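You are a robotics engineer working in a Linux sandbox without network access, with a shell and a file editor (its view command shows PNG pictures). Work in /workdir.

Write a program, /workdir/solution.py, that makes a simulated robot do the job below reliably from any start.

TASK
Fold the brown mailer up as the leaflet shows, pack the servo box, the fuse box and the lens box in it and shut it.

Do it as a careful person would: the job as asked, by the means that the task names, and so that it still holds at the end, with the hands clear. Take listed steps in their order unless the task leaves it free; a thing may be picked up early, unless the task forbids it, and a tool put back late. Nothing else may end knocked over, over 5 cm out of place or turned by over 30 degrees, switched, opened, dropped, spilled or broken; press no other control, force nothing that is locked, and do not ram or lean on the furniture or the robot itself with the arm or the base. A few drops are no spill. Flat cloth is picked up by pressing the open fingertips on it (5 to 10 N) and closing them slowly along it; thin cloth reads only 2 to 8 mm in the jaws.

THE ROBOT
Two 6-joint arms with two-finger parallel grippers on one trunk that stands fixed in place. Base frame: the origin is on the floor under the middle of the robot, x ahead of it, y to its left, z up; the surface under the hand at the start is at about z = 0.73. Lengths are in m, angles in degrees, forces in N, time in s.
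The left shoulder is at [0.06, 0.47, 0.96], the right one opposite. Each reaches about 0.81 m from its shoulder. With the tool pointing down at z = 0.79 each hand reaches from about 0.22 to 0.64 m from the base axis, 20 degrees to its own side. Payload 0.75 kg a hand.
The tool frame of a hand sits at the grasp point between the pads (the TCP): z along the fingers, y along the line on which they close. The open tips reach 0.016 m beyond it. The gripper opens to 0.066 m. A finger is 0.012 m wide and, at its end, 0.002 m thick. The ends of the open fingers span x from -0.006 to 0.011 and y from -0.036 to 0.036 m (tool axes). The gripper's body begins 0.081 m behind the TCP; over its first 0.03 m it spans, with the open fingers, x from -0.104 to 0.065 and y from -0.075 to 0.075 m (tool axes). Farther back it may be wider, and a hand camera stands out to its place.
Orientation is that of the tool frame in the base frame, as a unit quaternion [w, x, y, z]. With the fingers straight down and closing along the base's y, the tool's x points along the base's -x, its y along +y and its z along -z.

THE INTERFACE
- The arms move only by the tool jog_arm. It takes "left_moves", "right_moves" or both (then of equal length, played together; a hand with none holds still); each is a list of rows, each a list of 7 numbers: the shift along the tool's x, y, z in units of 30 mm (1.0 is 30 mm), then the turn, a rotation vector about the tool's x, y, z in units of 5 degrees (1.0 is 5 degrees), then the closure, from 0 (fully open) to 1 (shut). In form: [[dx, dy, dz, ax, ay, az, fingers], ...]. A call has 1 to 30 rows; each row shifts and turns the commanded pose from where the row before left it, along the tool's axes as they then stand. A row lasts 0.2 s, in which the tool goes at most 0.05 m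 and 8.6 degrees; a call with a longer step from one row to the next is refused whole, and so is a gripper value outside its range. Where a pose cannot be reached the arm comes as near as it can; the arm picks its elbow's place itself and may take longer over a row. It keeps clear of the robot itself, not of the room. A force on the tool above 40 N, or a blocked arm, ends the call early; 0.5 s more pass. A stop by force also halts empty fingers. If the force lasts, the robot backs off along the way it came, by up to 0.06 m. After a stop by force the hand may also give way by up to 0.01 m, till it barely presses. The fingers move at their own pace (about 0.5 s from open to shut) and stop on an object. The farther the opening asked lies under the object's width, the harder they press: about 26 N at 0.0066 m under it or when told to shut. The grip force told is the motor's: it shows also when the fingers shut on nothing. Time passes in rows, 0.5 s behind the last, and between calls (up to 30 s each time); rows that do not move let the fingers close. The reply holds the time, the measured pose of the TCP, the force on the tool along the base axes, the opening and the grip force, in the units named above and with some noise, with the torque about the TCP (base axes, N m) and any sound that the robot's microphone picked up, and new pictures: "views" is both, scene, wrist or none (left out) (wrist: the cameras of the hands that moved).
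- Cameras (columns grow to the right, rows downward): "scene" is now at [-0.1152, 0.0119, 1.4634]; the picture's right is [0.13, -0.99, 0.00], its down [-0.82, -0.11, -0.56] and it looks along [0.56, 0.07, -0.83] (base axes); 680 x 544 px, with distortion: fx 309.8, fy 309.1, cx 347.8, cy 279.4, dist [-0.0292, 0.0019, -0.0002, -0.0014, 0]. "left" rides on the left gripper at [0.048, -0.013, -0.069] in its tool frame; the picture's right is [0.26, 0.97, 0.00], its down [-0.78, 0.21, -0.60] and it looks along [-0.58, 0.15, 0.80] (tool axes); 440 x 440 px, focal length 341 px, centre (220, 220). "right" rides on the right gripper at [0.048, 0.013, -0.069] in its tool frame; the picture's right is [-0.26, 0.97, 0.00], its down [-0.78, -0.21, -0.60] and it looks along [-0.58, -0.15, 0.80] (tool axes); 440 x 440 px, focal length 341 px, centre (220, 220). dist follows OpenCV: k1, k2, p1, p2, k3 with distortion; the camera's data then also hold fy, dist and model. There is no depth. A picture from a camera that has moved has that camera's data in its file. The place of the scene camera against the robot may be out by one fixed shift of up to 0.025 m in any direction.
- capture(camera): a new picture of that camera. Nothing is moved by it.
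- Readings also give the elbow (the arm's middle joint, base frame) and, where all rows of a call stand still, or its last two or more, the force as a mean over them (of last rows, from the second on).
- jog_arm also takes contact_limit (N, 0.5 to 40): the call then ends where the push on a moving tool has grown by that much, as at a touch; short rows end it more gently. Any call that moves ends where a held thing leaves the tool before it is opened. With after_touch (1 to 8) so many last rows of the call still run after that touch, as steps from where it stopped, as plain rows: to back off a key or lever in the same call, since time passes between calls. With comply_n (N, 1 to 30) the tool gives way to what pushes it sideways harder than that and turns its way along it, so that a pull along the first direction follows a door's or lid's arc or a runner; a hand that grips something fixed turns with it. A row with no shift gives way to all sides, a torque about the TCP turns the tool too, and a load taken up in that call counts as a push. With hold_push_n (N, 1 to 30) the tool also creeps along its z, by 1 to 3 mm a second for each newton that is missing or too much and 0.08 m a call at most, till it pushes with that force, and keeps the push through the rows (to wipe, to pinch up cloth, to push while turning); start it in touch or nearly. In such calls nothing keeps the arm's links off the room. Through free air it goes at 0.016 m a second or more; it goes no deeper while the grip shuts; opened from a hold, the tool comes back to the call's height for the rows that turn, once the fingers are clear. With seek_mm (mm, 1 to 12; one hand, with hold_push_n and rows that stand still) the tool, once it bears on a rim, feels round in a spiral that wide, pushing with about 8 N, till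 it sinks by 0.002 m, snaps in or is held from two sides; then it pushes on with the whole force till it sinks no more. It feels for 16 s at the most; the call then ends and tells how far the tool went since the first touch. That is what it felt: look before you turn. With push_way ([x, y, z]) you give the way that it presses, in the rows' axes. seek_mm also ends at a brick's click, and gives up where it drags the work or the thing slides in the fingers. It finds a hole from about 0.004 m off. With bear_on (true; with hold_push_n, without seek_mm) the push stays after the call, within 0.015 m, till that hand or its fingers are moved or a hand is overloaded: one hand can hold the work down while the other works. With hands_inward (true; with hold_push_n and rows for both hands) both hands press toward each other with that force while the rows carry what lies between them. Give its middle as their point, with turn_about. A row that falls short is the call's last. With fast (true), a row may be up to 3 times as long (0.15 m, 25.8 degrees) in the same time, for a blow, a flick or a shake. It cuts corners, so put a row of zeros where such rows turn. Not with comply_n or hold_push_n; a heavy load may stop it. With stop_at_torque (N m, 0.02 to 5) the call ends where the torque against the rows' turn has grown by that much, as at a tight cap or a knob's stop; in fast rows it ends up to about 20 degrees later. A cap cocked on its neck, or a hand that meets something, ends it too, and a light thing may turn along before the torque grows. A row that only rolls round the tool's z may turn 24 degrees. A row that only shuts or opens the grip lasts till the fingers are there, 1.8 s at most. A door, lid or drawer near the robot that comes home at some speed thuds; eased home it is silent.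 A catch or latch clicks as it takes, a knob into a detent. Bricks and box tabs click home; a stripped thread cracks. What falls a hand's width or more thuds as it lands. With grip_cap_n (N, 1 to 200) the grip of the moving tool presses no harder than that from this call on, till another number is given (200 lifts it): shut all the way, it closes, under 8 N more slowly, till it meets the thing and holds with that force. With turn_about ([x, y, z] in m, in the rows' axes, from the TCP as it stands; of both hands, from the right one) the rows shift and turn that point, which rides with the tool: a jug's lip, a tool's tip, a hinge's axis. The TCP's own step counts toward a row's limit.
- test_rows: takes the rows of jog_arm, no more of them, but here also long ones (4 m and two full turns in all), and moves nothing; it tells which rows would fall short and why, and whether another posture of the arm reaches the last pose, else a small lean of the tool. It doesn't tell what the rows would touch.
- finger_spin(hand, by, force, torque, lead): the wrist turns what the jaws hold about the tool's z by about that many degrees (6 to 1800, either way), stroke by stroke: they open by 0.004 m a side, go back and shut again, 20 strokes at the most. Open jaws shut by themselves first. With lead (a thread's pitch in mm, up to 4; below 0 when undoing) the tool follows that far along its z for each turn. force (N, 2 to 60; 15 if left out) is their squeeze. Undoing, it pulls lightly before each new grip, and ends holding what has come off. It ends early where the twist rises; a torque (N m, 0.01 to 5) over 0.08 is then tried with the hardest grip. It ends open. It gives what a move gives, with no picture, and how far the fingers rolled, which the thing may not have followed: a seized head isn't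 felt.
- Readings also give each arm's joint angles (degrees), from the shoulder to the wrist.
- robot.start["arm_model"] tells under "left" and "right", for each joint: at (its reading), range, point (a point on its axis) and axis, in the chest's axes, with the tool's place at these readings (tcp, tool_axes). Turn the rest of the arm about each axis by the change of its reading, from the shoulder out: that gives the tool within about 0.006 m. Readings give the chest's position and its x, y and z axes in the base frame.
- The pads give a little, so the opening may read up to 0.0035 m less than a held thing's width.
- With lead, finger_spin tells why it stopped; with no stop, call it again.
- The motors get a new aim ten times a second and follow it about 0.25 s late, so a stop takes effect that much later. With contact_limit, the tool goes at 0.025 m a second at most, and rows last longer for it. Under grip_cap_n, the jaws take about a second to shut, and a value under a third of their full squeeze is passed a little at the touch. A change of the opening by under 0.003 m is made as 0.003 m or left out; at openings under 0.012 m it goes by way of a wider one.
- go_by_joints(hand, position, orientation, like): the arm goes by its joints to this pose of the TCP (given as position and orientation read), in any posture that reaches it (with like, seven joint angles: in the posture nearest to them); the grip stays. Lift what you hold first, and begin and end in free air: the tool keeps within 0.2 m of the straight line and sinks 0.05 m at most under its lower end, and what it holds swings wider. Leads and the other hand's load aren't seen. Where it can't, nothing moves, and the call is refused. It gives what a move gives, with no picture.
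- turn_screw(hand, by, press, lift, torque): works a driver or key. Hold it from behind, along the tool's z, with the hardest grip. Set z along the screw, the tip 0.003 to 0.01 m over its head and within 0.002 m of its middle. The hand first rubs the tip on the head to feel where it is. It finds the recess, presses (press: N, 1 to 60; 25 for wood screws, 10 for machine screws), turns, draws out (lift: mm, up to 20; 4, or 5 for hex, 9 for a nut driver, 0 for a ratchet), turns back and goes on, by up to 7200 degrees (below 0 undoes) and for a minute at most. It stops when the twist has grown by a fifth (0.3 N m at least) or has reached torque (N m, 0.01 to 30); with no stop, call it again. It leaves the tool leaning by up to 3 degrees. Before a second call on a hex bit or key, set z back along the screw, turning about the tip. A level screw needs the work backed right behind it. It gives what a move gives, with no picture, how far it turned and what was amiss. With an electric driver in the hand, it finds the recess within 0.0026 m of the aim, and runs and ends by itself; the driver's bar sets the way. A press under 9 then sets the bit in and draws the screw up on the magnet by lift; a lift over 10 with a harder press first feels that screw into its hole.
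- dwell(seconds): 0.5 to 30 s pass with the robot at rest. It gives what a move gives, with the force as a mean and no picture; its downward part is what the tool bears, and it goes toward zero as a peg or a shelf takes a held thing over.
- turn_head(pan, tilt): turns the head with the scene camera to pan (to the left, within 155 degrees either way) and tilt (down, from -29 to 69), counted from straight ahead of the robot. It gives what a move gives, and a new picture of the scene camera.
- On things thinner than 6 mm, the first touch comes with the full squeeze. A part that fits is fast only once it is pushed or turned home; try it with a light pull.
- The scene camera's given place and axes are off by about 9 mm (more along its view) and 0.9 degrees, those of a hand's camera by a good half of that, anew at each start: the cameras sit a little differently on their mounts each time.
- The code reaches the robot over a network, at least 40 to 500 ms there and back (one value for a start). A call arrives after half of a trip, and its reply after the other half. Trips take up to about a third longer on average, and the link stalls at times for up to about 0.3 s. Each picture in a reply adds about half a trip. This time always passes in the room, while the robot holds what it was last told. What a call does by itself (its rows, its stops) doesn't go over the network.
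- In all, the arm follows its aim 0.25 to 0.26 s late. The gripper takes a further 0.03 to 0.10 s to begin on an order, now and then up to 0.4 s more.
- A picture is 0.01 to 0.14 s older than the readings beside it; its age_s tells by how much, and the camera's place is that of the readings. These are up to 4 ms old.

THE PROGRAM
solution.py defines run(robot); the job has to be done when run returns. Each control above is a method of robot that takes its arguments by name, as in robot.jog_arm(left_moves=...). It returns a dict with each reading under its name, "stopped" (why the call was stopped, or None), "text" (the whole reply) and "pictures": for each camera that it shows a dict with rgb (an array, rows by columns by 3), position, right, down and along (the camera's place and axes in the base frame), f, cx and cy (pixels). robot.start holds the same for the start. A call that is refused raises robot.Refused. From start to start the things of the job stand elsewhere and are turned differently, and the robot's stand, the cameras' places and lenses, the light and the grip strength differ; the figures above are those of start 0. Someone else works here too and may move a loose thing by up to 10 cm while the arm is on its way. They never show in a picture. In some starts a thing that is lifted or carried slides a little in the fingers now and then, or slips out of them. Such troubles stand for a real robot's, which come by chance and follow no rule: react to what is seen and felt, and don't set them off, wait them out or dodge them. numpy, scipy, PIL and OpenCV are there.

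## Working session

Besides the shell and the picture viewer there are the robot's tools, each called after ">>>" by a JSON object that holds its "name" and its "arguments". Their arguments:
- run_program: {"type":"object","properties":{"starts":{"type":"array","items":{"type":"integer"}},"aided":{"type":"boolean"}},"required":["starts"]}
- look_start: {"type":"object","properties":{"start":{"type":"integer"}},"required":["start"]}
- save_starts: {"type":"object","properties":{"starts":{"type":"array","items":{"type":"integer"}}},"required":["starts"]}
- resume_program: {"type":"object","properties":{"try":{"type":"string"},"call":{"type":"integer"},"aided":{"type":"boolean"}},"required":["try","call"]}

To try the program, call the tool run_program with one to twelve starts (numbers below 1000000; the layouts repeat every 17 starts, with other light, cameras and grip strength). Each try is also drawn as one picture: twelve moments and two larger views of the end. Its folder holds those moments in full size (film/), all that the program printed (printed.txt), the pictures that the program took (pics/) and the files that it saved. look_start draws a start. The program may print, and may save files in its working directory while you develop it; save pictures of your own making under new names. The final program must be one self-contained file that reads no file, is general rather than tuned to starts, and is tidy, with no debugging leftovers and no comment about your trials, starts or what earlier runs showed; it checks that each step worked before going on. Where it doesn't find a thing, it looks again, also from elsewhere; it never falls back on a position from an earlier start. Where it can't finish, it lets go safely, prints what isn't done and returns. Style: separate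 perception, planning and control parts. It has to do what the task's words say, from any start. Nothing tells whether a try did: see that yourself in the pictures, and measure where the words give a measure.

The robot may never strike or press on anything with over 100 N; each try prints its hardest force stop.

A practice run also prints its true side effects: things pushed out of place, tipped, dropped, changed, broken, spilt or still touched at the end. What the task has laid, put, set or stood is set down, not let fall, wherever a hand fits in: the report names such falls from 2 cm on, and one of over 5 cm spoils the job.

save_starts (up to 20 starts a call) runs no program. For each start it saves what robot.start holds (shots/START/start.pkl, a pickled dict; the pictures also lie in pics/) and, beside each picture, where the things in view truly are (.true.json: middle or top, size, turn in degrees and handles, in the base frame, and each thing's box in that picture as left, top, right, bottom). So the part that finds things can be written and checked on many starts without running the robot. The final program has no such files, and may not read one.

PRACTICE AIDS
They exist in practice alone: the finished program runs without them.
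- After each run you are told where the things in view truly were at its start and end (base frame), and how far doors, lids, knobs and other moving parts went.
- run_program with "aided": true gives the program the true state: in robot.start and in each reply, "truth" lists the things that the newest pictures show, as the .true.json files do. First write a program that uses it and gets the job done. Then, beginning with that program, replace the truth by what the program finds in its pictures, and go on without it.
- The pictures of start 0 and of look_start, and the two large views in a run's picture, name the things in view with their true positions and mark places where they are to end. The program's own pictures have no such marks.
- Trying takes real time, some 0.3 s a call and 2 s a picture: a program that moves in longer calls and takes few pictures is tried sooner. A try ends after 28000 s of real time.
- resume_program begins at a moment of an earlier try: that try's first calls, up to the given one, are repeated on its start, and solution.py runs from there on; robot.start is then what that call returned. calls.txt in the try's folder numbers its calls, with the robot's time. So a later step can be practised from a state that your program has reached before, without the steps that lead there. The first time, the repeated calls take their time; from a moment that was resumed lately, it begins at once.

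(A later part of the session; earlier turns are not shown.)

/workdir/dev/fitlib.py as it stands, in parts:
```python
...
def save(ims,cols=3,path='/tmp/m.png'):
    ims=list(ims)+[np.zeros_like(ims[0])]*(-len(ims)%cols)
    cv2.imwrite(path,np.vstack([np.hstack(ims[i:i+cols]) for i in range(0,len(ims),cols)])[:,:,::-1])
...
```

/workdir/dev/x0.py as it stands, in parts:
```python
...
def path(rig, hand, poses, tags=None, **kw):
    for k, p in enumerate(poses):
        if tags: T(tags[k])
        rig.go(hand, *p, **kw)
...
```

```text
truly, at the end (base frame, m): brown mailer middle [0.387, -0.023, 0.731], turned -91.0 degrees; servo box middle [0.392, -0.055, 0.742], turned 0.0 degrees; brown mailer inside top [0.391, -0.024, 0.733], turned -91.0 degrees; fuse box middle [0.417, 0.004, 0.742], turned 88.0 degrees; lens box middle [0.371, 0.003, 0.742], turned 89.0 degrees; measuring glass middle [0.355, 0.38, 0.763], turned -70.0 degrees; hopper cover middle [0.25, 0.445, 0.742], turned -90.0 degrees; clamp knob middle [0.23, 0.565, 0.741], turned -90.0 degrees; swing arm middle [0.309, 0.562, 0.741], turned -96.0 degrees; glass cradle middle [0.46, 0.385, 0.742], turned -90.0 degrees; stand base middle [0.44, 0.555, 0.741], turned -90.0 degrees; brown mailer right wall top middle [0.385, -0.114, 0.791], turned to 84.6 degrees (shut 90.0, open 0.0); brown mailer right outer wall middle [0.385, -0.117, 0.761], turned to 89.6 degrees (shut 90.0, open 0.0); brown mailer right inner wall middle [0.385, -0.11, 0.762], turned to 94.7 degrees (shut 90.0, open 0.0); brown mailer right lid wing middle [0.385, -0.101, 0.767], turned to 102.8 degrees (shut 90.0, open 0.0); brown mailer right back ear middle [0.416, -0.114, 0.759], turned to 89.5 degrees (shut 90.0, open 0.0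)
truly, parts that move: brown mailer right lid wing turns from 90 (shut) to 0 (open) degrees: 0 at the start, -23.1 to 172 on the way, 102.8 at the end; brown mailer right back ear turns from 90 (shut) to 0 (open) degrees: 0 at the start, -1.3 to 160 on the way, 89.5 at the end; brown mailer lid turns from 90 (shut) to 0 (open) degrees: -0 at the start, -1.3 to 91.5 on the way, 91.3 at the end; brown mailer back wall turns from 90 (shut) to 0 (open) degrees: -0 at the start, -0.1 to 137.3 on the way, 91.1 at the end; brown mailer right outer wall turns from 90 (shut) to 0 (open) degrees: -0 at the start, -0.2 to 90.7 on the way, 89.6 at the end; brown mailer right wall top turns from 90 (shut) to 0 (open) degrees: 0 at the start, -1.5 to 97.9 on the way, 84.6 at the end; brown mailer left inner wall turns from 90 (shut) to 0 (open) degrees: 0 at the start, 0 to 110.3 on the way, 87 at the end; brown mailer right inner wall turns from 90 (shut) to 0 (open) degrees: 0 at the start, 0 to 110.9 on the way, 94.7 at the end
The mailer is folded, packed and shut.

start 119: the program ran to its end; ended at 1855 s after 821 calls; force stops 0; side effects: none; picture: runs/103_start119/film.png
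truly, at the start (base frame, m): brown mailer middle [0.343, 0.106, 0.731], turned -91.0 degrees; servo box middle [0.516, -0.097, 0.739], turned -16.0 degrees; brown mailer inside top [0.347, 0.106, 0.733], turned -91.0 degrees; fuse box middle [0.496, 0.279, 0.739], turned 172.0 degrees; lens box middle [0.447, 0.362, 0.739], turned -115.0 degrees; brown mailer right outer wall middle [0.341, -0.017, 0.731], turned to -0.0 degrees (shut 90.0, open 0.0); brown mailer right wall top middle [0.34, -0.05, 0.731], turned to 0.0 degrees (shut 90.0, open 0.0); brown mailer right back ear middle [0.426, -0.01, 0.731], turned to 0.0 degrees (shut 90.0, open 0.0); brown mailer right inner wall middle [0.34, -0.082, 0.731], turned to 0.0 degrees (shut 90.0, open 0.0); brown mailer right front ear middle [0.256, -0.008, 0.731], turned to -0.0 degrees (shut 90.0, open 0.0); measuring glass middle [0.405, 0.48, 0.763], turned -70.0 degrees; brown mailer back wall middle [0.429, 0.105, 0.731], turned to -0.0 degrees (shut 90.0, open 0.0); brown mailer front wall middle [0.257, 0.107, 0.731], turned to 0.0 degrees (shut 90.0, open 0.0); brown mailer left inner wall middle [0.345, 0.294, 0.731], turned to 0.0 degrees (shut 90.0, open 0.0); brown mailer left back ear middle [0.429, 0.22, 0.731], turned to 0.0 degrees (shut 90.0, open 0.0); brown mailer right lid wing middle [0.512, 0.0, 0.731], turned to 0.0 degrees (shut 90.0, open 0.0)
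truly, at the end (base frame, m): measuring glass middle [0.405, 0.48, 0.763], turned -70.0 degrees; hopper cover middle [0.3, 0.545, 0.742], turned -90.0 degrees; glass cradle middle [0.51, 0.485, 0.742], turned -90.0 degrees; clamp knob middle [0.28, 0.665, 0.741], turned -90.0 degrees; brown mailer left wall top middle [0.388, 0.106, 0.791], turned to 81.4 degrees (shut 90.0, open 0.0); swing arm middle [0.359, 0.662, 0.741], turned -96.0 degrees; brown mailer left outer wall middle [0.388, 0.11, 0.761], turned to 89.6 degrees (shut 90.0, open 0.0); brown mailer left inner wall middle [0.388, 0.103, 0.763], turned to 97.8 degrees (shut 90.0, open 0.0); brown mailer left lid wing middle [0.389, 0.094, 0.767], turned to 102.7 degrees (shut 90.0, open 0.0); brown mailer right wall top middle [0.387, -0.074, 0.79], turned to 91.6 degrees (shut 90.0, open 0.0); brown mailer right outer wall middle [0.387, -0.077, 0.761], turned to 89.5 degrees (shut 90.0, open 0.0); brown mailer right inner wall middle [0.387, -0.07, 0.761], turned to 87.7 degrees (shut 90.0, open 0.0); stand base middle [0.49, 0.655, 0.741], turned -90.0 degrees; brown mailer front wall middle [0.331, 0.017, 0.761], turned to 89.4 degrees (shut 90.0, open 0.0); brown mailer tuck flap middle [0.334, 0.017, 0.76], turned to 88.2 degrees (shut 90.0, open 0.0); brown mailer lid middle [0.388, 0.016, 0.788], turned to 91.4 degrees (shut 90.0, open 0.0)
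truly, parts that move: brown mailer right outer wall turns from 90 (shut) to 0 (open) degrees: -0 at the start, -2.1 to 90.8 on the way, 89.5 at the end; brown mailer right wall top turns from 90 (shut) to 0 (open) degrees: 0 at the start, -0.5 to 98.2 on the way, 91.6 at the end; brown mailer right back ear turns from 90 (shut) to 0 (open) degrees: 0 at the start, -5.2 to 152.9 on the way, 89.5 at the end; brown mailer right inner wall turns from 90 (shut) to 0 (open) degrees: 0 at the start, 0 to 106.9 on the way, 87.7 at the end; brown mailer right front ear turns from 90 (shut) to 0 (open) degrees: -0 at the start, -4.1 to 166.7 on the way, 89.5 at the end; brown mailer back wall turns from 90 (shut) to 0 (open) degrees: -0 at the start, -0.1 to 138.2 on the way, 91 at the end; brown mailer front wall turns from 90 (shut) to 0 (open) degrees: 0 at the start, 0 to 137.8 on the way, 89.4 at the end; brown mailer left inner wall turns from 90 (shut) to 0 (open) degrees: 0 at the start, 0 to 110.8 on the way, 97.8 at the end
The mailer is folded, packed and shut.

start 120: the program ran to its end; ended at 2012 s after 781 calls; force stops 0; side effects: none; picture: runs/103_start120/film.png
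truly, at the start (base frame, m): brown mailer middle [0.271, 0.008, 0.731], turned -80.0 degrees; servo box middle [0.427, -0.268, 0.739], turned 32.0 degrees; brown mailer inside top [0.275, 0.009, 0.733], turned -80.0 degrees; fuse box middle [0.395, 0.26, 0.739], turned 176.0 degrees; lens box middle [0.242, 0.288, 0.739], turned 130.0 degrees; brown mailer right outer wall middle [0.291, -0.113, 0.731], turned to -0.0 degrees (shut 90.0, open 0.0); brown mailer front wall middle [0.186, -0.006, 0.731], turned to 0.0 degrees (shut 90.0, open 0.0); brown mailer right wall top middle [0.297, -0.146, 0.731], turned to 0.0 degrees (shut 90.0, open 0.0); brown mailer right front ear middle [0.206, -0.119, 0.731], turned to -0.0 degrees (shut 90.0, open 0.0); brown mailer back wall middle [0.356, 0.022, 0.731], turned to -0.0 degrees (shut 90.0, open 0.0); brown mailer right back ear middle [0.373, -0.091, 0.731], turned to 0.0 degrees (shut 90.0, open 0.0); brown mailer right inner wall middle [0.302, -0.178, 0.731], turned to 0.0 degrees (shut 90.0, open 0.0); brown mailer left outer wall middle [0.25, 0.129, 0.731], turned to -0.0 degrees (shut 90.0, open 0.0); brown mailer right lid wing middle [0.457, -0.066, 0.731], turned to 0.0 degrees (shut 90.0, open 0.0); brown mailer lid middle [0.439, 0.036, 0.731], turned to -0.0 degrees (shut 90.0, open 0.0); brown mailer left back ear middle [0.335, 0.135, 0.731], turned to 0.0 degrees (shut 90.0, open 0.0)
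truly, at the end (base frame, m): brown mailer middle [0.378, -0.031, 0.732], turned -90.0 degrees; servo box middle [0.386, -0.065, 0.742], turned -179.0 degrees; brown mailer inside top [0.382, -0.031, 0.733], turned -90.0 degrees; fuse box middle [0.403, -0.008, 0.742], turned 91.0 degrees; lens box middle [0.362, -0.007, 0.742], turned 90.0 degrees; measuring glass middle [0.355, 0.38, 0.763], turned -70.0 degrees; hopper cover middle [0.25, 0.445, 0.742], turned -90.0 degrees; clamp knob middle [0.23, 0.565, 0.741], turned -90.0 degrees; swing arm middle [0.309, 0.562, 0.741], turned -96.0 degrees; glass cradle middle [0.46, 0.385, 0.742], turned -90.0 degrees; stand base middle [0.44, 0.555, 0.741], turned -90.0 degrees; brown mailer right wall top middle [0.378, -0.121, 0.791], turned to 89.7 degrees (shut 90.0, open 0.0); brown mailer right outer wall middle [0.378, -0.125, 0.761], turned to 89.5 degrees (shut 90.0, open 0.0); brown mailer right inner wall middle [0.378, -0.117, 0.762], turned to 89.6 degrees (shut 90.0, open 0.0); brown mailer right lid wing middle [0.379, -0.108, 0.767], turned to 102.8 degrees (shut 90.0, open 0.0); brown mailer right back ear middle [0.409, -0.121, 0.759], turned to 89.5 degrees (shut 90.0, open 0.0)
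truly, parts that move: brown mailer right outer wall turns from 90 (shut) to 0 (open) degrees: -0 at the start, -0.2 to 90.8 on the way, 89.5 at the end; brown mailer front wall turns from 90 (shut) to 0 (open) degrees: 0 at the start, 0 to 137.7 on the way, 89.5 at the end; brown mailer right wall top turns from 90 (shut) to 0 (open) degrees: 0 at the start, -1.3 to 98.4 on the way, 89.7 at the end; brown mailer right front ear turns from 90 (shut) to 0 (open) degrees: -0 at the start, -4.1 to 157.5 on the way, 89.5 at the end; brown mailer back wall turns from 90 (shut) to 0 (open) degrees: -0 at the start, -0.1 to 135.9 on the way, 90.9 at the end; brown mailer right back ear turns from 90 (shut) to 0 (open) degrees: 0 at the start, -1.3 to 151.4 on the way, 89.5 at the end; brown mailer right inner wall turns from 90 (shut) to 0 (open) degrees: 0 at the start, 0 to 109.9 on the way, 89.6 at the end; brown mailer left outer wall turns from 90 (shut) to 0 (open) degrees: -0 at the start, -3.9 to 90.7 on the way, 89.6 at the end
The mailer is folded, packed and shut.

start 121: the program ran to its end; ended at 2292 s after 945 calls; force stops 1, the hardest at 40 N; side effects: none; picture: runs/103_start121/film.png
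truly, at the start (base frame, m): brown mailer middle [0.318, -0.035, 0.731], turned -114.0 degrees; servo box middle [0.349, -0.276, 0.739], turned 32.0 degrees; brown mailer inside top [0.322, -0.036, 0.733], turned -114.0 degrees; fuse box middle [0.408, 0.239, 0.739], turned 119.0 degrees; lens box middle [0.269, 0.169, 0.739], turned 66.0 degrees; brown mailer right back ear middle [0.349, -0.174, 0.731], turned to 0.0 degrees (shut 90.0, open 0.0); brown mailer right outer wall middle [0.268, -0.147, 0.731], turned to -0.0 degrees (shut 90.0, open 0.0); brown mailer right wall top middle [0.255, -0.177, 0.731], turned to 0.0 degrees (shut 90.0, open 0.0); brown mailer back wall middle [0.397, -0.069, 0.731], turned to -0.0 degrees (shut 90.0, open 0.0); brown mailer right inner wall middle [0.242, -0.207, 0.731], turned to 0.0 degrees (shut 90.0, open 0.0); brown mailer left front ear middle [0.288, 0.105, 0.731], turned to -0.0 degrees (shut 90.0, open 0.0); brown mailer right lid wing middle [0.433, -0.199, 0.731], turned to 0.0 degrees (shut 90.0, open 0.0); brown mailer left wall top middle [0.382, 0.108, 0.731], turned to 0.0 degrees (shut 90.0, open 0.0); brown mailer left inner wall middle [0.395, 0.137, 0.731], turned to 0.0 degrees (shut 90.0, open 0.0); brown mailer left outer wall middle [0.368, 0.078, 0.731], turned to -0.0 degrees (shut 90.0, open 0.0); brown mailer lid middle [0.474, -0.104, 0.731], turned to -0.0 degrees (shut 90.0, open 0.0)
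truly, at the end (base frame, m): brown mailer middle [0.413, -0.027, 0.731], turned -89.0 degrees; servo box middle [0.418, -0.062, 0.742], turned -177.0 degrees; lens box middle [0.394, 0.003, 0.742], turned 91.0 degrees; measuring glass middle [0.355, 0.38, 0.763], turned -70.0 degrees; hopper cover middle [0.25, 0.445, 0.742], turned -90.0 degrees; clamp knob middle [0.23, 0.565, 0.741], turned -90.0 degrees; swing arm middle [0.309, 0.562, 0.741], turned -96.0 degrees; glass cradle middle [0.46, 0.385, 0.742], turned -90.0 degrees; stand base middle [0.44, 0.555, 0.741], turned -90.0 degrees; brown mailer right wall top middle [0.414, -0.117, 0.79], turned to 90.7 degrees (shut 90.0, open 0.0); brown mailer right outer wall middle [0.414, -0.121, 0.761], turned to 89.5 degrees (shut 90.0, open 0.0); brown mailer right inner wall middle [0.414, -0.114, 0.761], turned to 88.6 degrees (shut 90.0, open 0.0); brown mailer right lid wing middle [0.414, -0.104, 0.767], turned to 102.6 degrees (shut 90.0, open 0.0); brown mailer left wall top middle [0.412, 0.063, 0.79], turned to 94.9 degrees (shut 90.0, open 0.0); bean hopper middle [0.43, 0.74, 0.778], turned -90.0 degrees; brown mailer left outer wall middle [0.411, 0.066, 0.761], turned to 89.6 degrees (shut 90.0, open 0.0)
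truly, parts that move: brown mailer right back ear turns from 90 (shut) to 0 (open) degrees: 0 at the start, -1.2 to 152.3 on the way, 89.5 at the end; brown mailer right outer wall turns from 90 (shut) to 0 (open) degrees: -0 at the start, -0.2 to 90.5 on the way, 89.5 at the end; brown mailer right wall top turns from 90 (shut) to 0 (open) degrees: 0 at the start, -3 to 98.2 on the way, 90.7 at the end; brown mailer back wall turns from 90 (shut) to 0 (open) degrees: -0 at the start, -0.2 to 137.1 on the way, 90.9 at the end; brown mailer right inner wall turns from 90 (shut) to 0 (open) degrees: 0 at the start, 0 to 104.6 on the way, 88.6 at the end; brown mailer left front ear turns from 90 (shut) to 0 (open) degrees: -0 at the start, -1 to 160.2 on the way, 89.5 at the end; brown mailer right lid wing turns from 90 (shut) to 0 (open) degrees: 0 at the start, -23.5 to 172 on the way, 102.6 at the end; brown mailer left wall top turns from 90 (shut) to 0 (open) degrees: 0 at the start, -1.7 to 98.3 on the way, 94.9 at the end
While trying to fold the right inner part: a move was cut short (stopped in row 5 (right hand): the force on the tool passed its limit at 40 N (the readings are from after the stop); the commanded pose is now the measured one).
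While trying to lock the right wall: a joint of the left arm is at its end.
The mailer is folded, packed and shut.

start 122: the program ran to its end; ended at 1996 s after 780 calls; force stops 0; side effects: none; picture: runs/103_start122/film.png
truly, at the start (base frame, m): brown mailer middle [0.277, 0.036, 0.731], turned -106.0 degrees; servo box middle [0.373, -0.202, 0.739], turned -158.0 degrees; brown mailer inside top [0.281, 0.035, 0.733], turned -106.0 degrees; fuse box middle [0.292, 0.298, 0.739], turned -170.0 degrees; lens box middle [0.476, 0.29, 0.739], turned 120.0 degrees; brown mailer right back ear middle [0.327, -0.097, 0.731], turned to 0.0 degrees (shut 90.0, open 0.0); brown mailer back wall middle [0.36, 0.013, 0.731], turned to -0.0 degrees (shut 90.0, open 0.0); brown mailer right lid wing middle [0.413, -0.11, 0.731], turned to 0.0 degrees (shut 90.0, open 0.0); brown mailer lid middle [0.441, -0.01, 0.731], turned to -0.0 degrees (shut 90.0, open 0.0); brown mailer right outer wall middle [0.243, -0.082, 0.731], turned to -0.0 degrees (shut 90.0, open 0.0); brown mailer right wall top middle [0.234, -0.113, 0.731], turned to 0.0 degrees (shut 90.0, open 0.0); brown mailer right inner wall middle [0.225, -0.145, 0.731], turned to 0.0 degrees (shut 90.0, open 0.0); brown mailer left inner wall middle [0.329, 0.217, 0.731], turned to 0.0 degrees (shut 90.0, open 0.0); brown mailer tuck flap middle [0.518, -0.033, 0.731], turned to -0.0 degrees (shut 90.0, open 0.0); brown mailer left wall top middle [0.32, 0.186, 0.731], turned to 0.0 degrees (shut 90.0, open 0.0); brown mailer left outer wall middle [0.311, 0.155, 0.731], turned to -0.0 degrees (shut 90.0, open 0.0)
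truly, at the end (base frame, m): measuring glass middle [0.355, 0.43, 0.763], turned -70.0 degrees; hopper cover middle [0.25, 0.495, 0.742], turned -90.0 degrees; glass cradle middle [0.46, 0.435, 0.742], turned -90.0 degrees; clamp knob middle [0.23, 0.615, 0.741], turned -90.0 degrees; swing arm middle [0.309, 0.612, 0.741], turned -96.0 degrees; stand base middle [0.44, 0.605, 0.741], turned -90.0 degrees; brown mailer left wall top middle [0.387, 0.102, 0.791], turned to 84.3 degrees (shut 90.0, open 0.0); brown mailer left outer wall middle [0.387, 0.105, 0.761], turned to 89.6 degrees (shut 90.0, open 0.0); brown mailer left inner wall middle [0.387, 0.098, 0.762], turned to 94.9 degrees (shut 90.0, open 0.0); brown mailer right wall top middle [0.384, -0.078, 0.79], turned to 95.0 degrees (shut 90.0, open 0.0); brown mailer left lid wing middle [0.387, 0.089, 0.767], turned to 102.8 degrees (shut 90.0, open 0.0); brown mailer right outer wall middle [0.384, -0.082, 0.761], turned to 89.6 degrees (shut 90.0, open 0.0); brown mailer right inner wall middle [0.384, -0.075, 0.761], turned to 84.8 degrees (shut 90.0, open 0.0); stopper rod middle [0.358, 0.79, 0.806], turned -90.0 degrees; brown mailer front wall middle [0.328, 0.013, 0.761], turned to 89.4 degrees (shut 90.0, open 0.0); brown mailer lid middle [0.386, 0.012, 0.788], turned to 91.4 degrees (shut 90.0, open 0.0)
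truly, parts that move: brown mailer right back ear turns from 90 (shut) to 0 (open) degrees: 0 at the start, -4.7 to 154.2 on the way, 89.5 at the end; brown mailer back wall turns from 90 (shut) to 0 (open) degrees: -0 at the start, -0.1 to 137.9 on the way, 91 at the end; brown mailer right lid wing turns from 90 (shut) to 0 (open) degrees: 0 at the start, 0 to 172 on the way, 102.8 at the end; brown mailer lid turns from 90 (shut) to 0 (open) degrees: -0 at the start, -1.8 to 91.5 on the way, 91.4 at the end; brown mailer right outer wall turns from 90 (shut) to 0 (open) degrees: -0 at the start, -2.7 to 90.6 on the way, 89.6 at the end; brown mailer right wall top turns from 90 (shut) to 0 (open) degrees: 0 at the start, -1.7 to 98.1 on the way, 95 at the end; brown mailer right inner wall turns from 90 (shut) to 0 (open) degrees: 0 at the start, 0 to 109.1 on the way, 84.8 at the end; brown mailer left inner wall turns from 90 (shut) to 0 (open) degrees: 0 at the start, 0 to 109.5 on the way, 94.9 at the end
The mailer is folded, packed and shut.

start 123: the program ran to its end; ended at 1993 s after 762 calls; force stops 0; side effects: none; picture: runs/103_start123/film.png
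truly, at the start (base frame, m): brown mailer middle [0.306, 0.06, 0.731], turned -89.0 degrees; servo box middle [0.438, -0.231, 0.739], turned -18.0 degrees; brown mailer inside top [0.31, 0.06, 0.733], turned -89.0 degrees; fuse box middle [0.296, 0.345, 0.739], turned -11.0 degrees; lens box middle [0.403, 0.298, 0.739], turned 87.0 degrees; measuring glass middle [0.405, 0.43, 0.763], turned -70.0 degrees; brown mailer right outer wall middle [0.307, -0.063, 0.731], turned to -0.0 degrees (shut 90.0, open 0.0); brown mailer right wall top middle [0.307, -0.096, 0.731], turned to 0.0 degrees (shut 90.0, open 0.0); brown mailer right front ear middle [0.222, -0.056, 0.731], turned to -0.0 degrees (shut 90.0, open 0.0); glass cradle middle [0.51, 0.435, 0.742], turned -90.0 degrees; brown mailer right inner wall middle [0.308, -0.128, 0.731], turned to 0.0 degrees (shut 90.0, open 0.0); brown mailer left inner wall middle [0.304, 0.248, 0.731], turned to 0.0 degrees (shut 90.0, open 0.0); brown mailer right back ear middle [0.392, -0.054, 0.731], turned to 0.0 degrees (shut 90.0, open 0.0); hopper cover middle [0.3, 0.495, 0.742], turned -90.0 degrees; brown mailer front wall middle [0.22, 0.059, 0.731], turned to 0.0 degrees (shut 90.0, open 0.0); brown mailer left wall top middle [0.305, 0.216, 0.731], turned to 0.0 degrees (shut 90.0, open 0.0)
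truly, at the end (base frame, m): brown mailer middle [0.379, 0.012, 0.732], turned -91.0 degrees; measuring glass middle [0.405, 0.43, 0.763], turned -70.0 degrees; hopper cover middle [0.3, 0.495, 0.742], turned -90.0 degrees; clamp knob middle [0.28, 0.615, 0.741], turned -90.0 degrees; swing arm middle [0.359, 0.612, 0.741], turned -96.0 degrees; glass cradle middle [0.51, 0.435, 0.742], turned -90.0 degrees; brown mailer left wall top middle [0.382, 0.103, 0.791], turned to 87.1 degrees (shut 90.0, open 0.0); brown mailer left outer wall middle [0.382, 0.106, 0.761], turned to 89.5 degrees (shut 90.0, open 0.0); brown mailer left inner wall middle [0.382, 0.099, 0.762], turned to 92.2 degrees (shut 90.0, open 0.0); stand base middle [0.49, 0.605, 0.741], turned -90.0 degrees; brown mailer right wall top middle [0.377, -0.078, 0.79], turned to 95.0 degrees (shut 90.0, open 0.0); brown mailer left lid wing middle [0.382, 0.089, 0.767], turned to 102.9 degrees (shut 90.0, open 0.0); brown mailer right outer wall middle [0.377, -0.081, 0.761], turned to 89.6 degrees (shut 90.0, open 0.0); brown mailer right inner wall middle [0.377, -0.074, 0.761], turned to 84.9 degrees (shut 90.0, open 0.0); brown mailer front wall middle [0.323, 0.014, 0.761], turned to 89.5 degrees (shut 90.0, open 0.0); brown mailer lid middle [0.38, 0.012, 0.788], turned to 91.5 degrees (shut 90.0, open 0.0)
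truly, parts that move: brown mailer right outer wall turns from 90 (shut) to 0 (open) degrees: -0 at the start, -0.2 to 90.7 on the way, 89.6 at the end; brown mailer right wall top turns from 90 (shut) to 0 (open) degrees: 0 at the start, -0.9 to 98.6 on the way, 95 at the end; brown mailer right front ear turns from 90 (shut) to 0 (open) degrees: -0 at the start, -4.5 to 163 on the way, 89.5 at the end; brown mailer right inner wall turns from 90 (shut) to 0 (open) degrees: 0 at the start, 0 to 109.3 on the way, 84.9 at the end; brown mailer left inner wall turns from 90 (shut) to 0 (open) degrees: 0 at the start, 0 to 109.9 on the way, 92.2 at the end; brown mailer right back ear turns from 90 (shut) to 0 (open) degrees: 0 at the start, -4.1 to 152 on the way, 89.5 at the end; brown mailer front wall turns from 90 (shut) to 0 (open) degrees: 0 at the start, 0 to 138 on the way, 89.5 at the end; brown mailer left wall top turns from 90 (shut) to 0 (open) degrees: 0 at the start, -0.4 to 98.1 on the way, 87.1 at the end
The mailer is folded, packed and shut.

start 124: the program ran to its end; ended at 2255 s after 785 calls; force stops 0; side effects: none; picture: runs/103_start124/film.png
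truly, at the start (base frame, m): brown mailer middle [0.323, 0.058, 0.731], turned -111.0 degrees; servo box middle [0.375, -0.202, 0.739], turned 12.0 degrees; brown mailer inside top [0.326, 0.056, 0.733], turned -111.0 degrees; fuse box middle [0.525, 0.35, 0.739], turned 27.0 degrees; lens box middle [0.577, 0.161, 0.739], turned -147.0 degrees; brown mailer right outer wall middle [0.279, -0.057, 0.731], turned to -0.0 degrees (shut 90.0, open 0.0); brown mailer right wall top middle [0.267, -0.088, 0.731], turned to 0.0 degrees (shut 90.0, open 0.0); brown mailer right inner wall middle [0.255, -0.118, 0.731], turned to 0.0 degrees (shut 90.0, open 0.0); brown mailer right front ear middle [0.202, -0.019, 0.731], turned to -0.0 degrees (shut 90.0, open 0.0); brown mailer right back ear middle [0.36, -0.08, 0.731], turned to 0.0 degrees (shut 90.0, open 0.0); brown mailer front wall middle [0.243, 0.088, 0.731], turned to 0.0 degrees (shut 90.0, open 0.0); brown mailer back wall middle [0.403, 0.027, 0.731], turned to -0.0 degrees (shut 90.0, open 0.0); brown mailer left inner wall middle [0.39, 0.233, 0.731], turned to 0.0 degrees (shut 90.0, open 0.0); brown mailer left wall top middle [0.378, 0.203, 0.731], turned to 0.0 degrees (shut 90.0, open 0.0); brown mailer right lid wing middle [0.445, -0.101, 0.731], turned to 0.0 degrees (shut 90.0, open 0.0); brown mailer left outer wall middle [0.367, 0.172, 0.731], turned to -0.0 degrees (shut 90.0, open 0.0)
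truly, at the end (base frame, m): hopper cover middle [0.3, 0.495, 0.742], turned -90.0 degrees; measuring glass middle [0.405, 0.43, 0.763], turned -70.0 degrees; clamp knob middle [0.28, 0.615, 0.741], turned -90.0 degrees; swing arm middle [0.359, 0.612, 0.741], turned -96.0 degrees; glass cradle middle [0.51, 0.435, 0.742], turned -90.0 degrees; brown mailer left wall top middle [0.379, 0.098, 0.791], turned to 86.8 degrees (shut 90.0, open 0.0); brown mailer left outer wall middle [0.38, 0.102, 0.761], turned to 89.5 degrees (shut 90.0, open 0.0); stand base middle [0.49, 0.605, 0.741], turned -90.0 degrees; brown mailer right wall top middle [0.375, -0.082, 0.79], turned to 95.0 degrees (shut 90.0, open 0.0); brown mailer left inner wall middle [0.379, 0.095, 0.762], turned to 92.5 degrees (shut 90.0, open 0.0); brown mailer left lid wing middle [0.38, 0.085, 0.767], turned to 102.8 degrees (shut 90.0, open 0.0); brown mailer right outer wall middle [0.375, -0.085, 0.761], turned to 89.6 degrees (shut 90.0, open 0.0); brown mailer right inner wall middle [0.375, -0.078, 0.761], turned to 84.7 degrees (shut 90.0, open 0.0); brown mailer front wall middle [0.32, 0.01, 0.761], turned to 89.5 degrees (shut 90.0, open 0.0); brown mailer lid middle [0.378, 0.008, 0.788], turned to 91.5 degrees (shut 90.0, open 0.0); stopper rod middle [0.408, 0.79, 0.806], turned -90.0 degrees
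truly, parts that move: brown mailer right outer wall turns from 90 (shut) to 0 (open) degrees: -0 at the start, -3.3 to 90.6 on the way, 89.6 at the end; brown mailer right wall top turns from 90 (shut) to 0 (open) degrees: 0 at the start, -1.4 to 98.1 on the way, 95 at the end; brown mailer right inner wall turns from 90 (shut) to 0 (open) degrees: 0 at the start, 0 to 107.2 on the way, 84.7 at the end; brown mailer right front ear turns from 90 (shut) to 0 (open) degrees: -0 at the start, -5.7 to 160.6 on the way, 89.5 at the end; brown mailer right back ear turns from 90 (shut) to 0 (open) degrees: 0 at the start, -3.1 to 150.7 on the way, 89.5 at the end; brown mailer front wall turns from 90 (shut) to 0 (open) degrees: 0 at the start, 0 to 138.8 on the way, 89.5 at the end; brown mailer back wall turns from 90 (shut) to 0 (open) degrees: -0 at the start, -0.1 to 136.7 on the way, 90.9 at the end; brown mailer left inner wall turns from 90 (shut) to 0 (open) degrees: 0 at the start, 0 to 110.4 on the way, 92.5 at the end
The mailer is folded, packed and shut.
```

View /workdir/runs/103_start113/film.png

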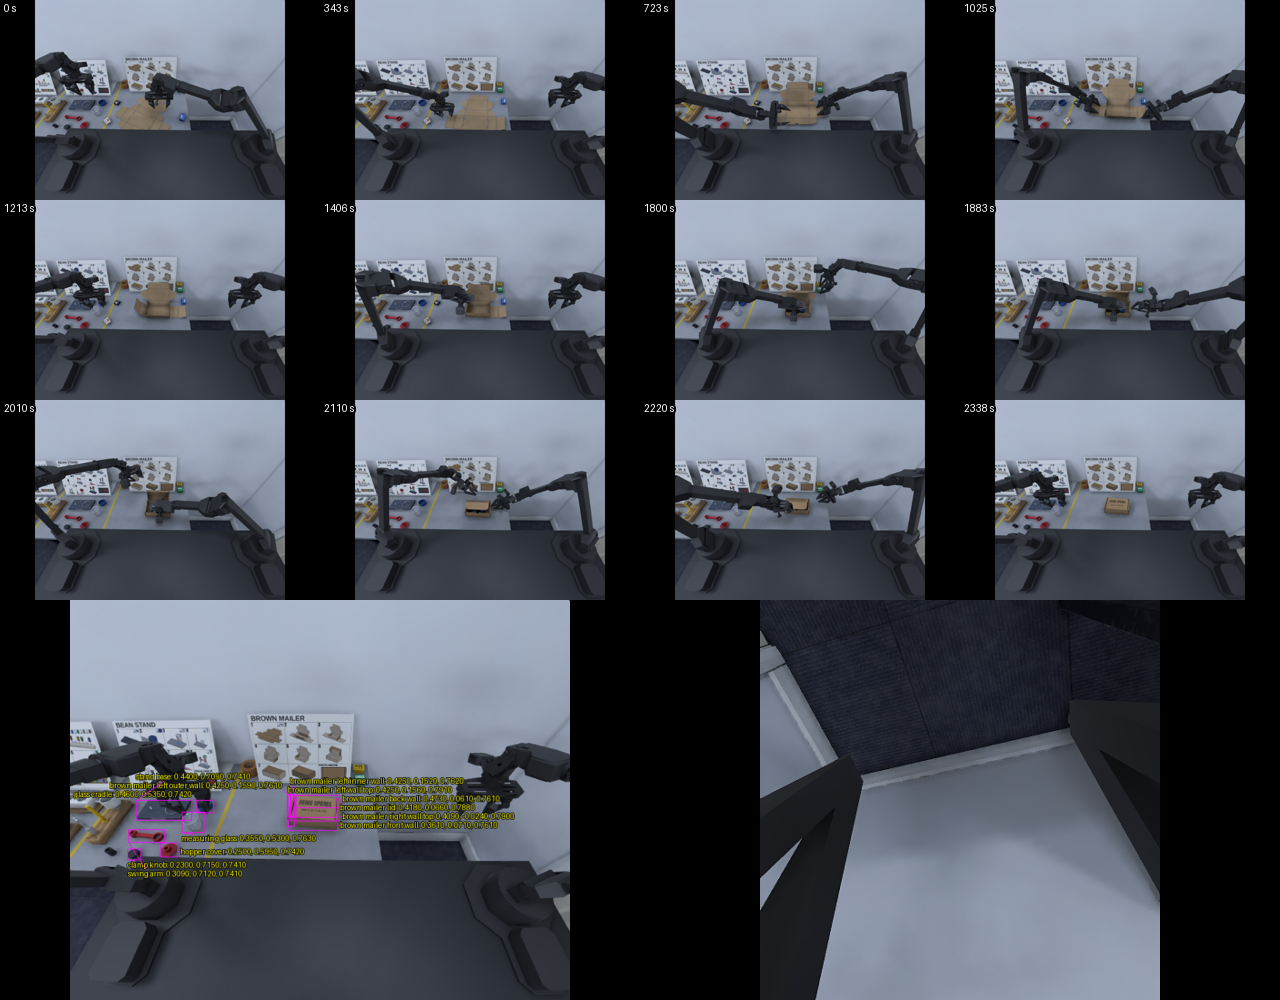

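```bash
cd /workdir; ls runs/103_start113 runs/103_start113/film; ls runs/103_start113/pics | wc -l; ls runs/103_start113/pics | tail -40 | tr '\n' ' '; tail -5 runs/103_start113/calls.txt | cut -c1-200
```

```text
runs/103_start113:
calls.txt
film
film.png
pics
printed.txt
solution.py

runs/103_start113/film:
00_0s.png
01_343s.png
02_723s.png
03_1025s.png
04_1213s.png
05_1406s.png
06_1800s.png
07_1883s.png
08_2010s.png
09_2110s.png
10_2220s.png
11_2338s.png
440
777_scene.json 777_scene.png 778_left.json 778_left.png 791_scene.json 791_scene.png 792_left.json 792_left.png 794_scene.json 794_scene.png 795_left.json 795_left.png 798_scene.json 798_scene.png 799_left.json 799_left.png 821_scene.json 821_scene.png 822_left.json 822_left.png 825_scene.json 825_scene.png 826_left.json 826_left.png 828_scene.json 828_scene.png 829_right.json 829_right.png 835_scene.json 835_scene.png 836_left.json 836_left.png 858_scene.json 858_scene.png 859_left.json 859_left.png 861_scene.json 861_scene.png 862_left.json 862_left.png 832 2328.5 s jog_arm
833 2333.8 s jog_arm
834 2335.1 s go_by_joints
835 2336.4 s jog_arm
836 2337.6 s go_by_joints
```

```bash
cd /workdir; cat > /tmp/mont.py <<'X'
import sys,glob,os,re
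from PIL import Image,ImageDraw
runs=sorted(glob.glob(f'/workdir/runs/{sys.argv[1]}_start*'))
W=320
a=Image.new('RGB',(4*W,((len(runs)+3)//4)*W)); b=Image.new('RGB',(4*W,((len(runs)+3)//4)*240))
for i,r in enumerate(runs):
    ps=sorted((int(os.path.basename(p).split('_')[0]),os.path.basename(p).split('_')[1][:-4],p) for p in glob.glob(r+'/pics/*.png'))
    scene={n for n,c,p in ps if c=='scene'}
    lone=[p for n,c,p in ps if c!='scene' and n-1 not in scene and n-2 not in scene]
    im=Image.open(lone[-1]).convert('RGB').resize((W,W)); ImageDraw.Draw(im).text((4,4),os.path.basename(r),fill='yellow'); a.paste(im,(i%4*W,i//4*W))
    f=sorted(glob.glob(r+'/film/*.png'))[-1]; im=Image.open(f).convert('RGB'); w,h=im.size
    im=im.crop((int(w*.25),int(h*.3),int(w*.75),int(h*.3)+int(w*.375))).resize((W,240)); ImageDraw.Draw(im).text((4,4),os.path.basename(r),fill='red'); b.paste(im,(i%4*W,i//4*240))
a.save('/tmp/packed.png'); b.save('/tmp/ends.png')
X
python3 /tmp/mont.py 103
```

```text
(no output)
```

View /tmp/packed.png

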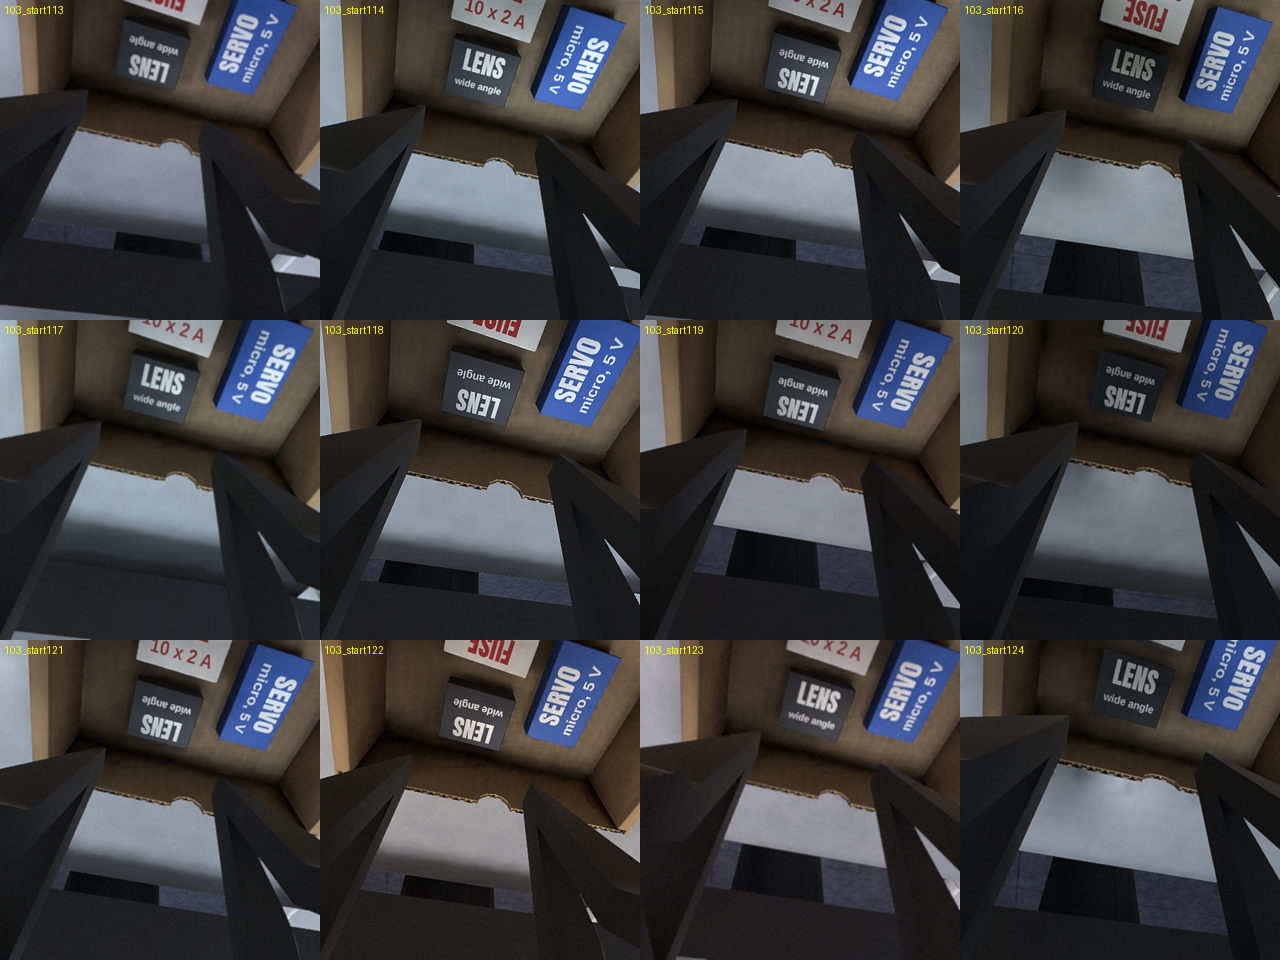

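View /tmp/ends.png

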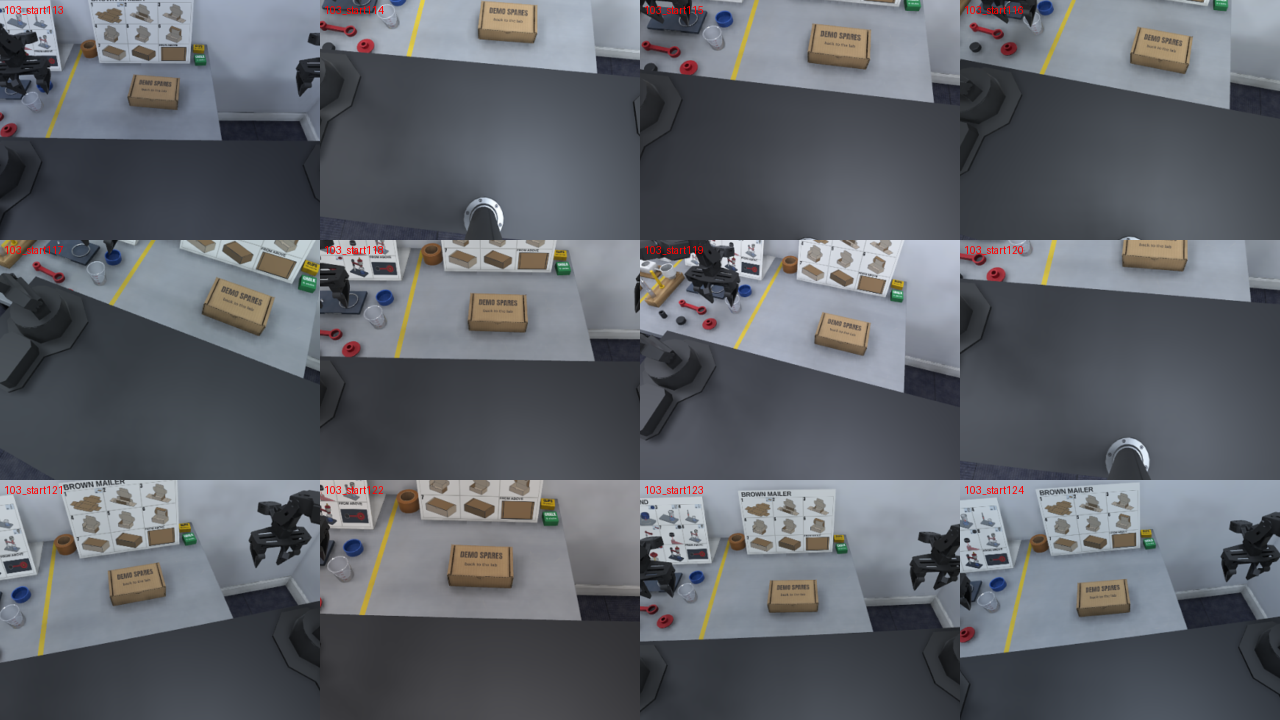

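```bash
cd /workdir; grep -n -i -E "stop|force" runs/103_start121/calls.txt | head -5 | cut -c1-200; head -3 runs/103_start121/calls.txt; awk 'NR>=95 && NR<=215' runs/103_start121/calls.txt | awk '{printf "%s:%s:%s ", $1,$2,substr($4,1,3)}' | cut -c1-2500
```

```text
1 2.0 s go_by_joints
2 4.0 s go_by_joints
3 4.2 s capture
95:177.6:cap 96:183.0:jog 97:183.2:cap 98:187.7:jog 99:190.1:jog 100:195.8:jog 101:196.0:cap 102:196.3:cap 103:198.9:jog 104:200.2:jog 105:201.2:jog 106:202.2:jog 107:207.8:jog 108:208.0:cap 109:208.4:cap 110:211.2:jog 111:212.5:jog 112:213.4:jog 113:214.3:jog 114:215.8:jog 115:217.2:jog 116:218.3:jog 117:219.2:jog 118:220.2:jog 119:221.8:jog 120:223.3:jog 121:223.5:cap 122:223.8:cap 123:224.2:cap 124:228.5:jog 125:228.7:cap 126:229.1:cap 127:235.5:jog 128:235.8:cap 129:236.1:cap 130:244.4:jog 131:247.9:jog 132:248.2:cap 133:248.5:cap 134:256.7:jog 135:260.2:jog 136:263.5:jog 137:263.7:cap 138:264.1:cap 139:270.7:jog 140:271.0:cap 141:271.3:cap 142:279.6:jog 143:282.4:jog 144:282.6:cap 145:282.9:cap 146:291.1:jog 147:294.6:jog 148:294.8:cap 149:299.5:jog 150:299.7:cap 151:300.0:cap 152:302.5:jog 153:303.8:jog 154:304.7:jog 155:305.7:jog 156:306.8:jog 157:308.7:jog 158:311.0:jog 159:313.0:jog 160:314.5:jog 161:318.9:jog 162:319.1:cap 163:319.5:cap 164:327.1:jog 165:330.8:jog 166:331.0:cap 167:331.4:cap 168:333.9:jog 169:335.2:jog 170:336.1:jog 171:337.0:jog 172:338.2:jog 173:340.1:jog 174:342.4:jog 175:344.7:jog 176:352.2:jog 177:352.4:cap 178:352.8:cap 179:363.0:jog 180:363.2:cap 181:363.5:cap 182:366.1:jog 183:367.4:jog 184:368.5:jog 185:369.4:jog 186:370.5:jog 187:372.4:jog 188:374.8:jog 189:377.1:jog 190:382.6:jog 191:382.8:cap 192:383.1:cap 193:390.9:jog 194:391.1:cap 195:391.4:cap 196:393.9:jog 197:395.3:jog 198:396.2:jog 199:397.1:jog 200:398.2:jog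 201:400.1:jog 202:401.9:jog 203:403.2:jog 204:404.3:jog 205:406.2:jog 206:409.9:jog 207:410.9:go_ 208:412.0:jog 209:413.0:go_ 210:413.2:cap 211:420.0:jog 212:420.2:cap 213:420.5:cap 214:428.8:jog 215:429.0:cap 
```

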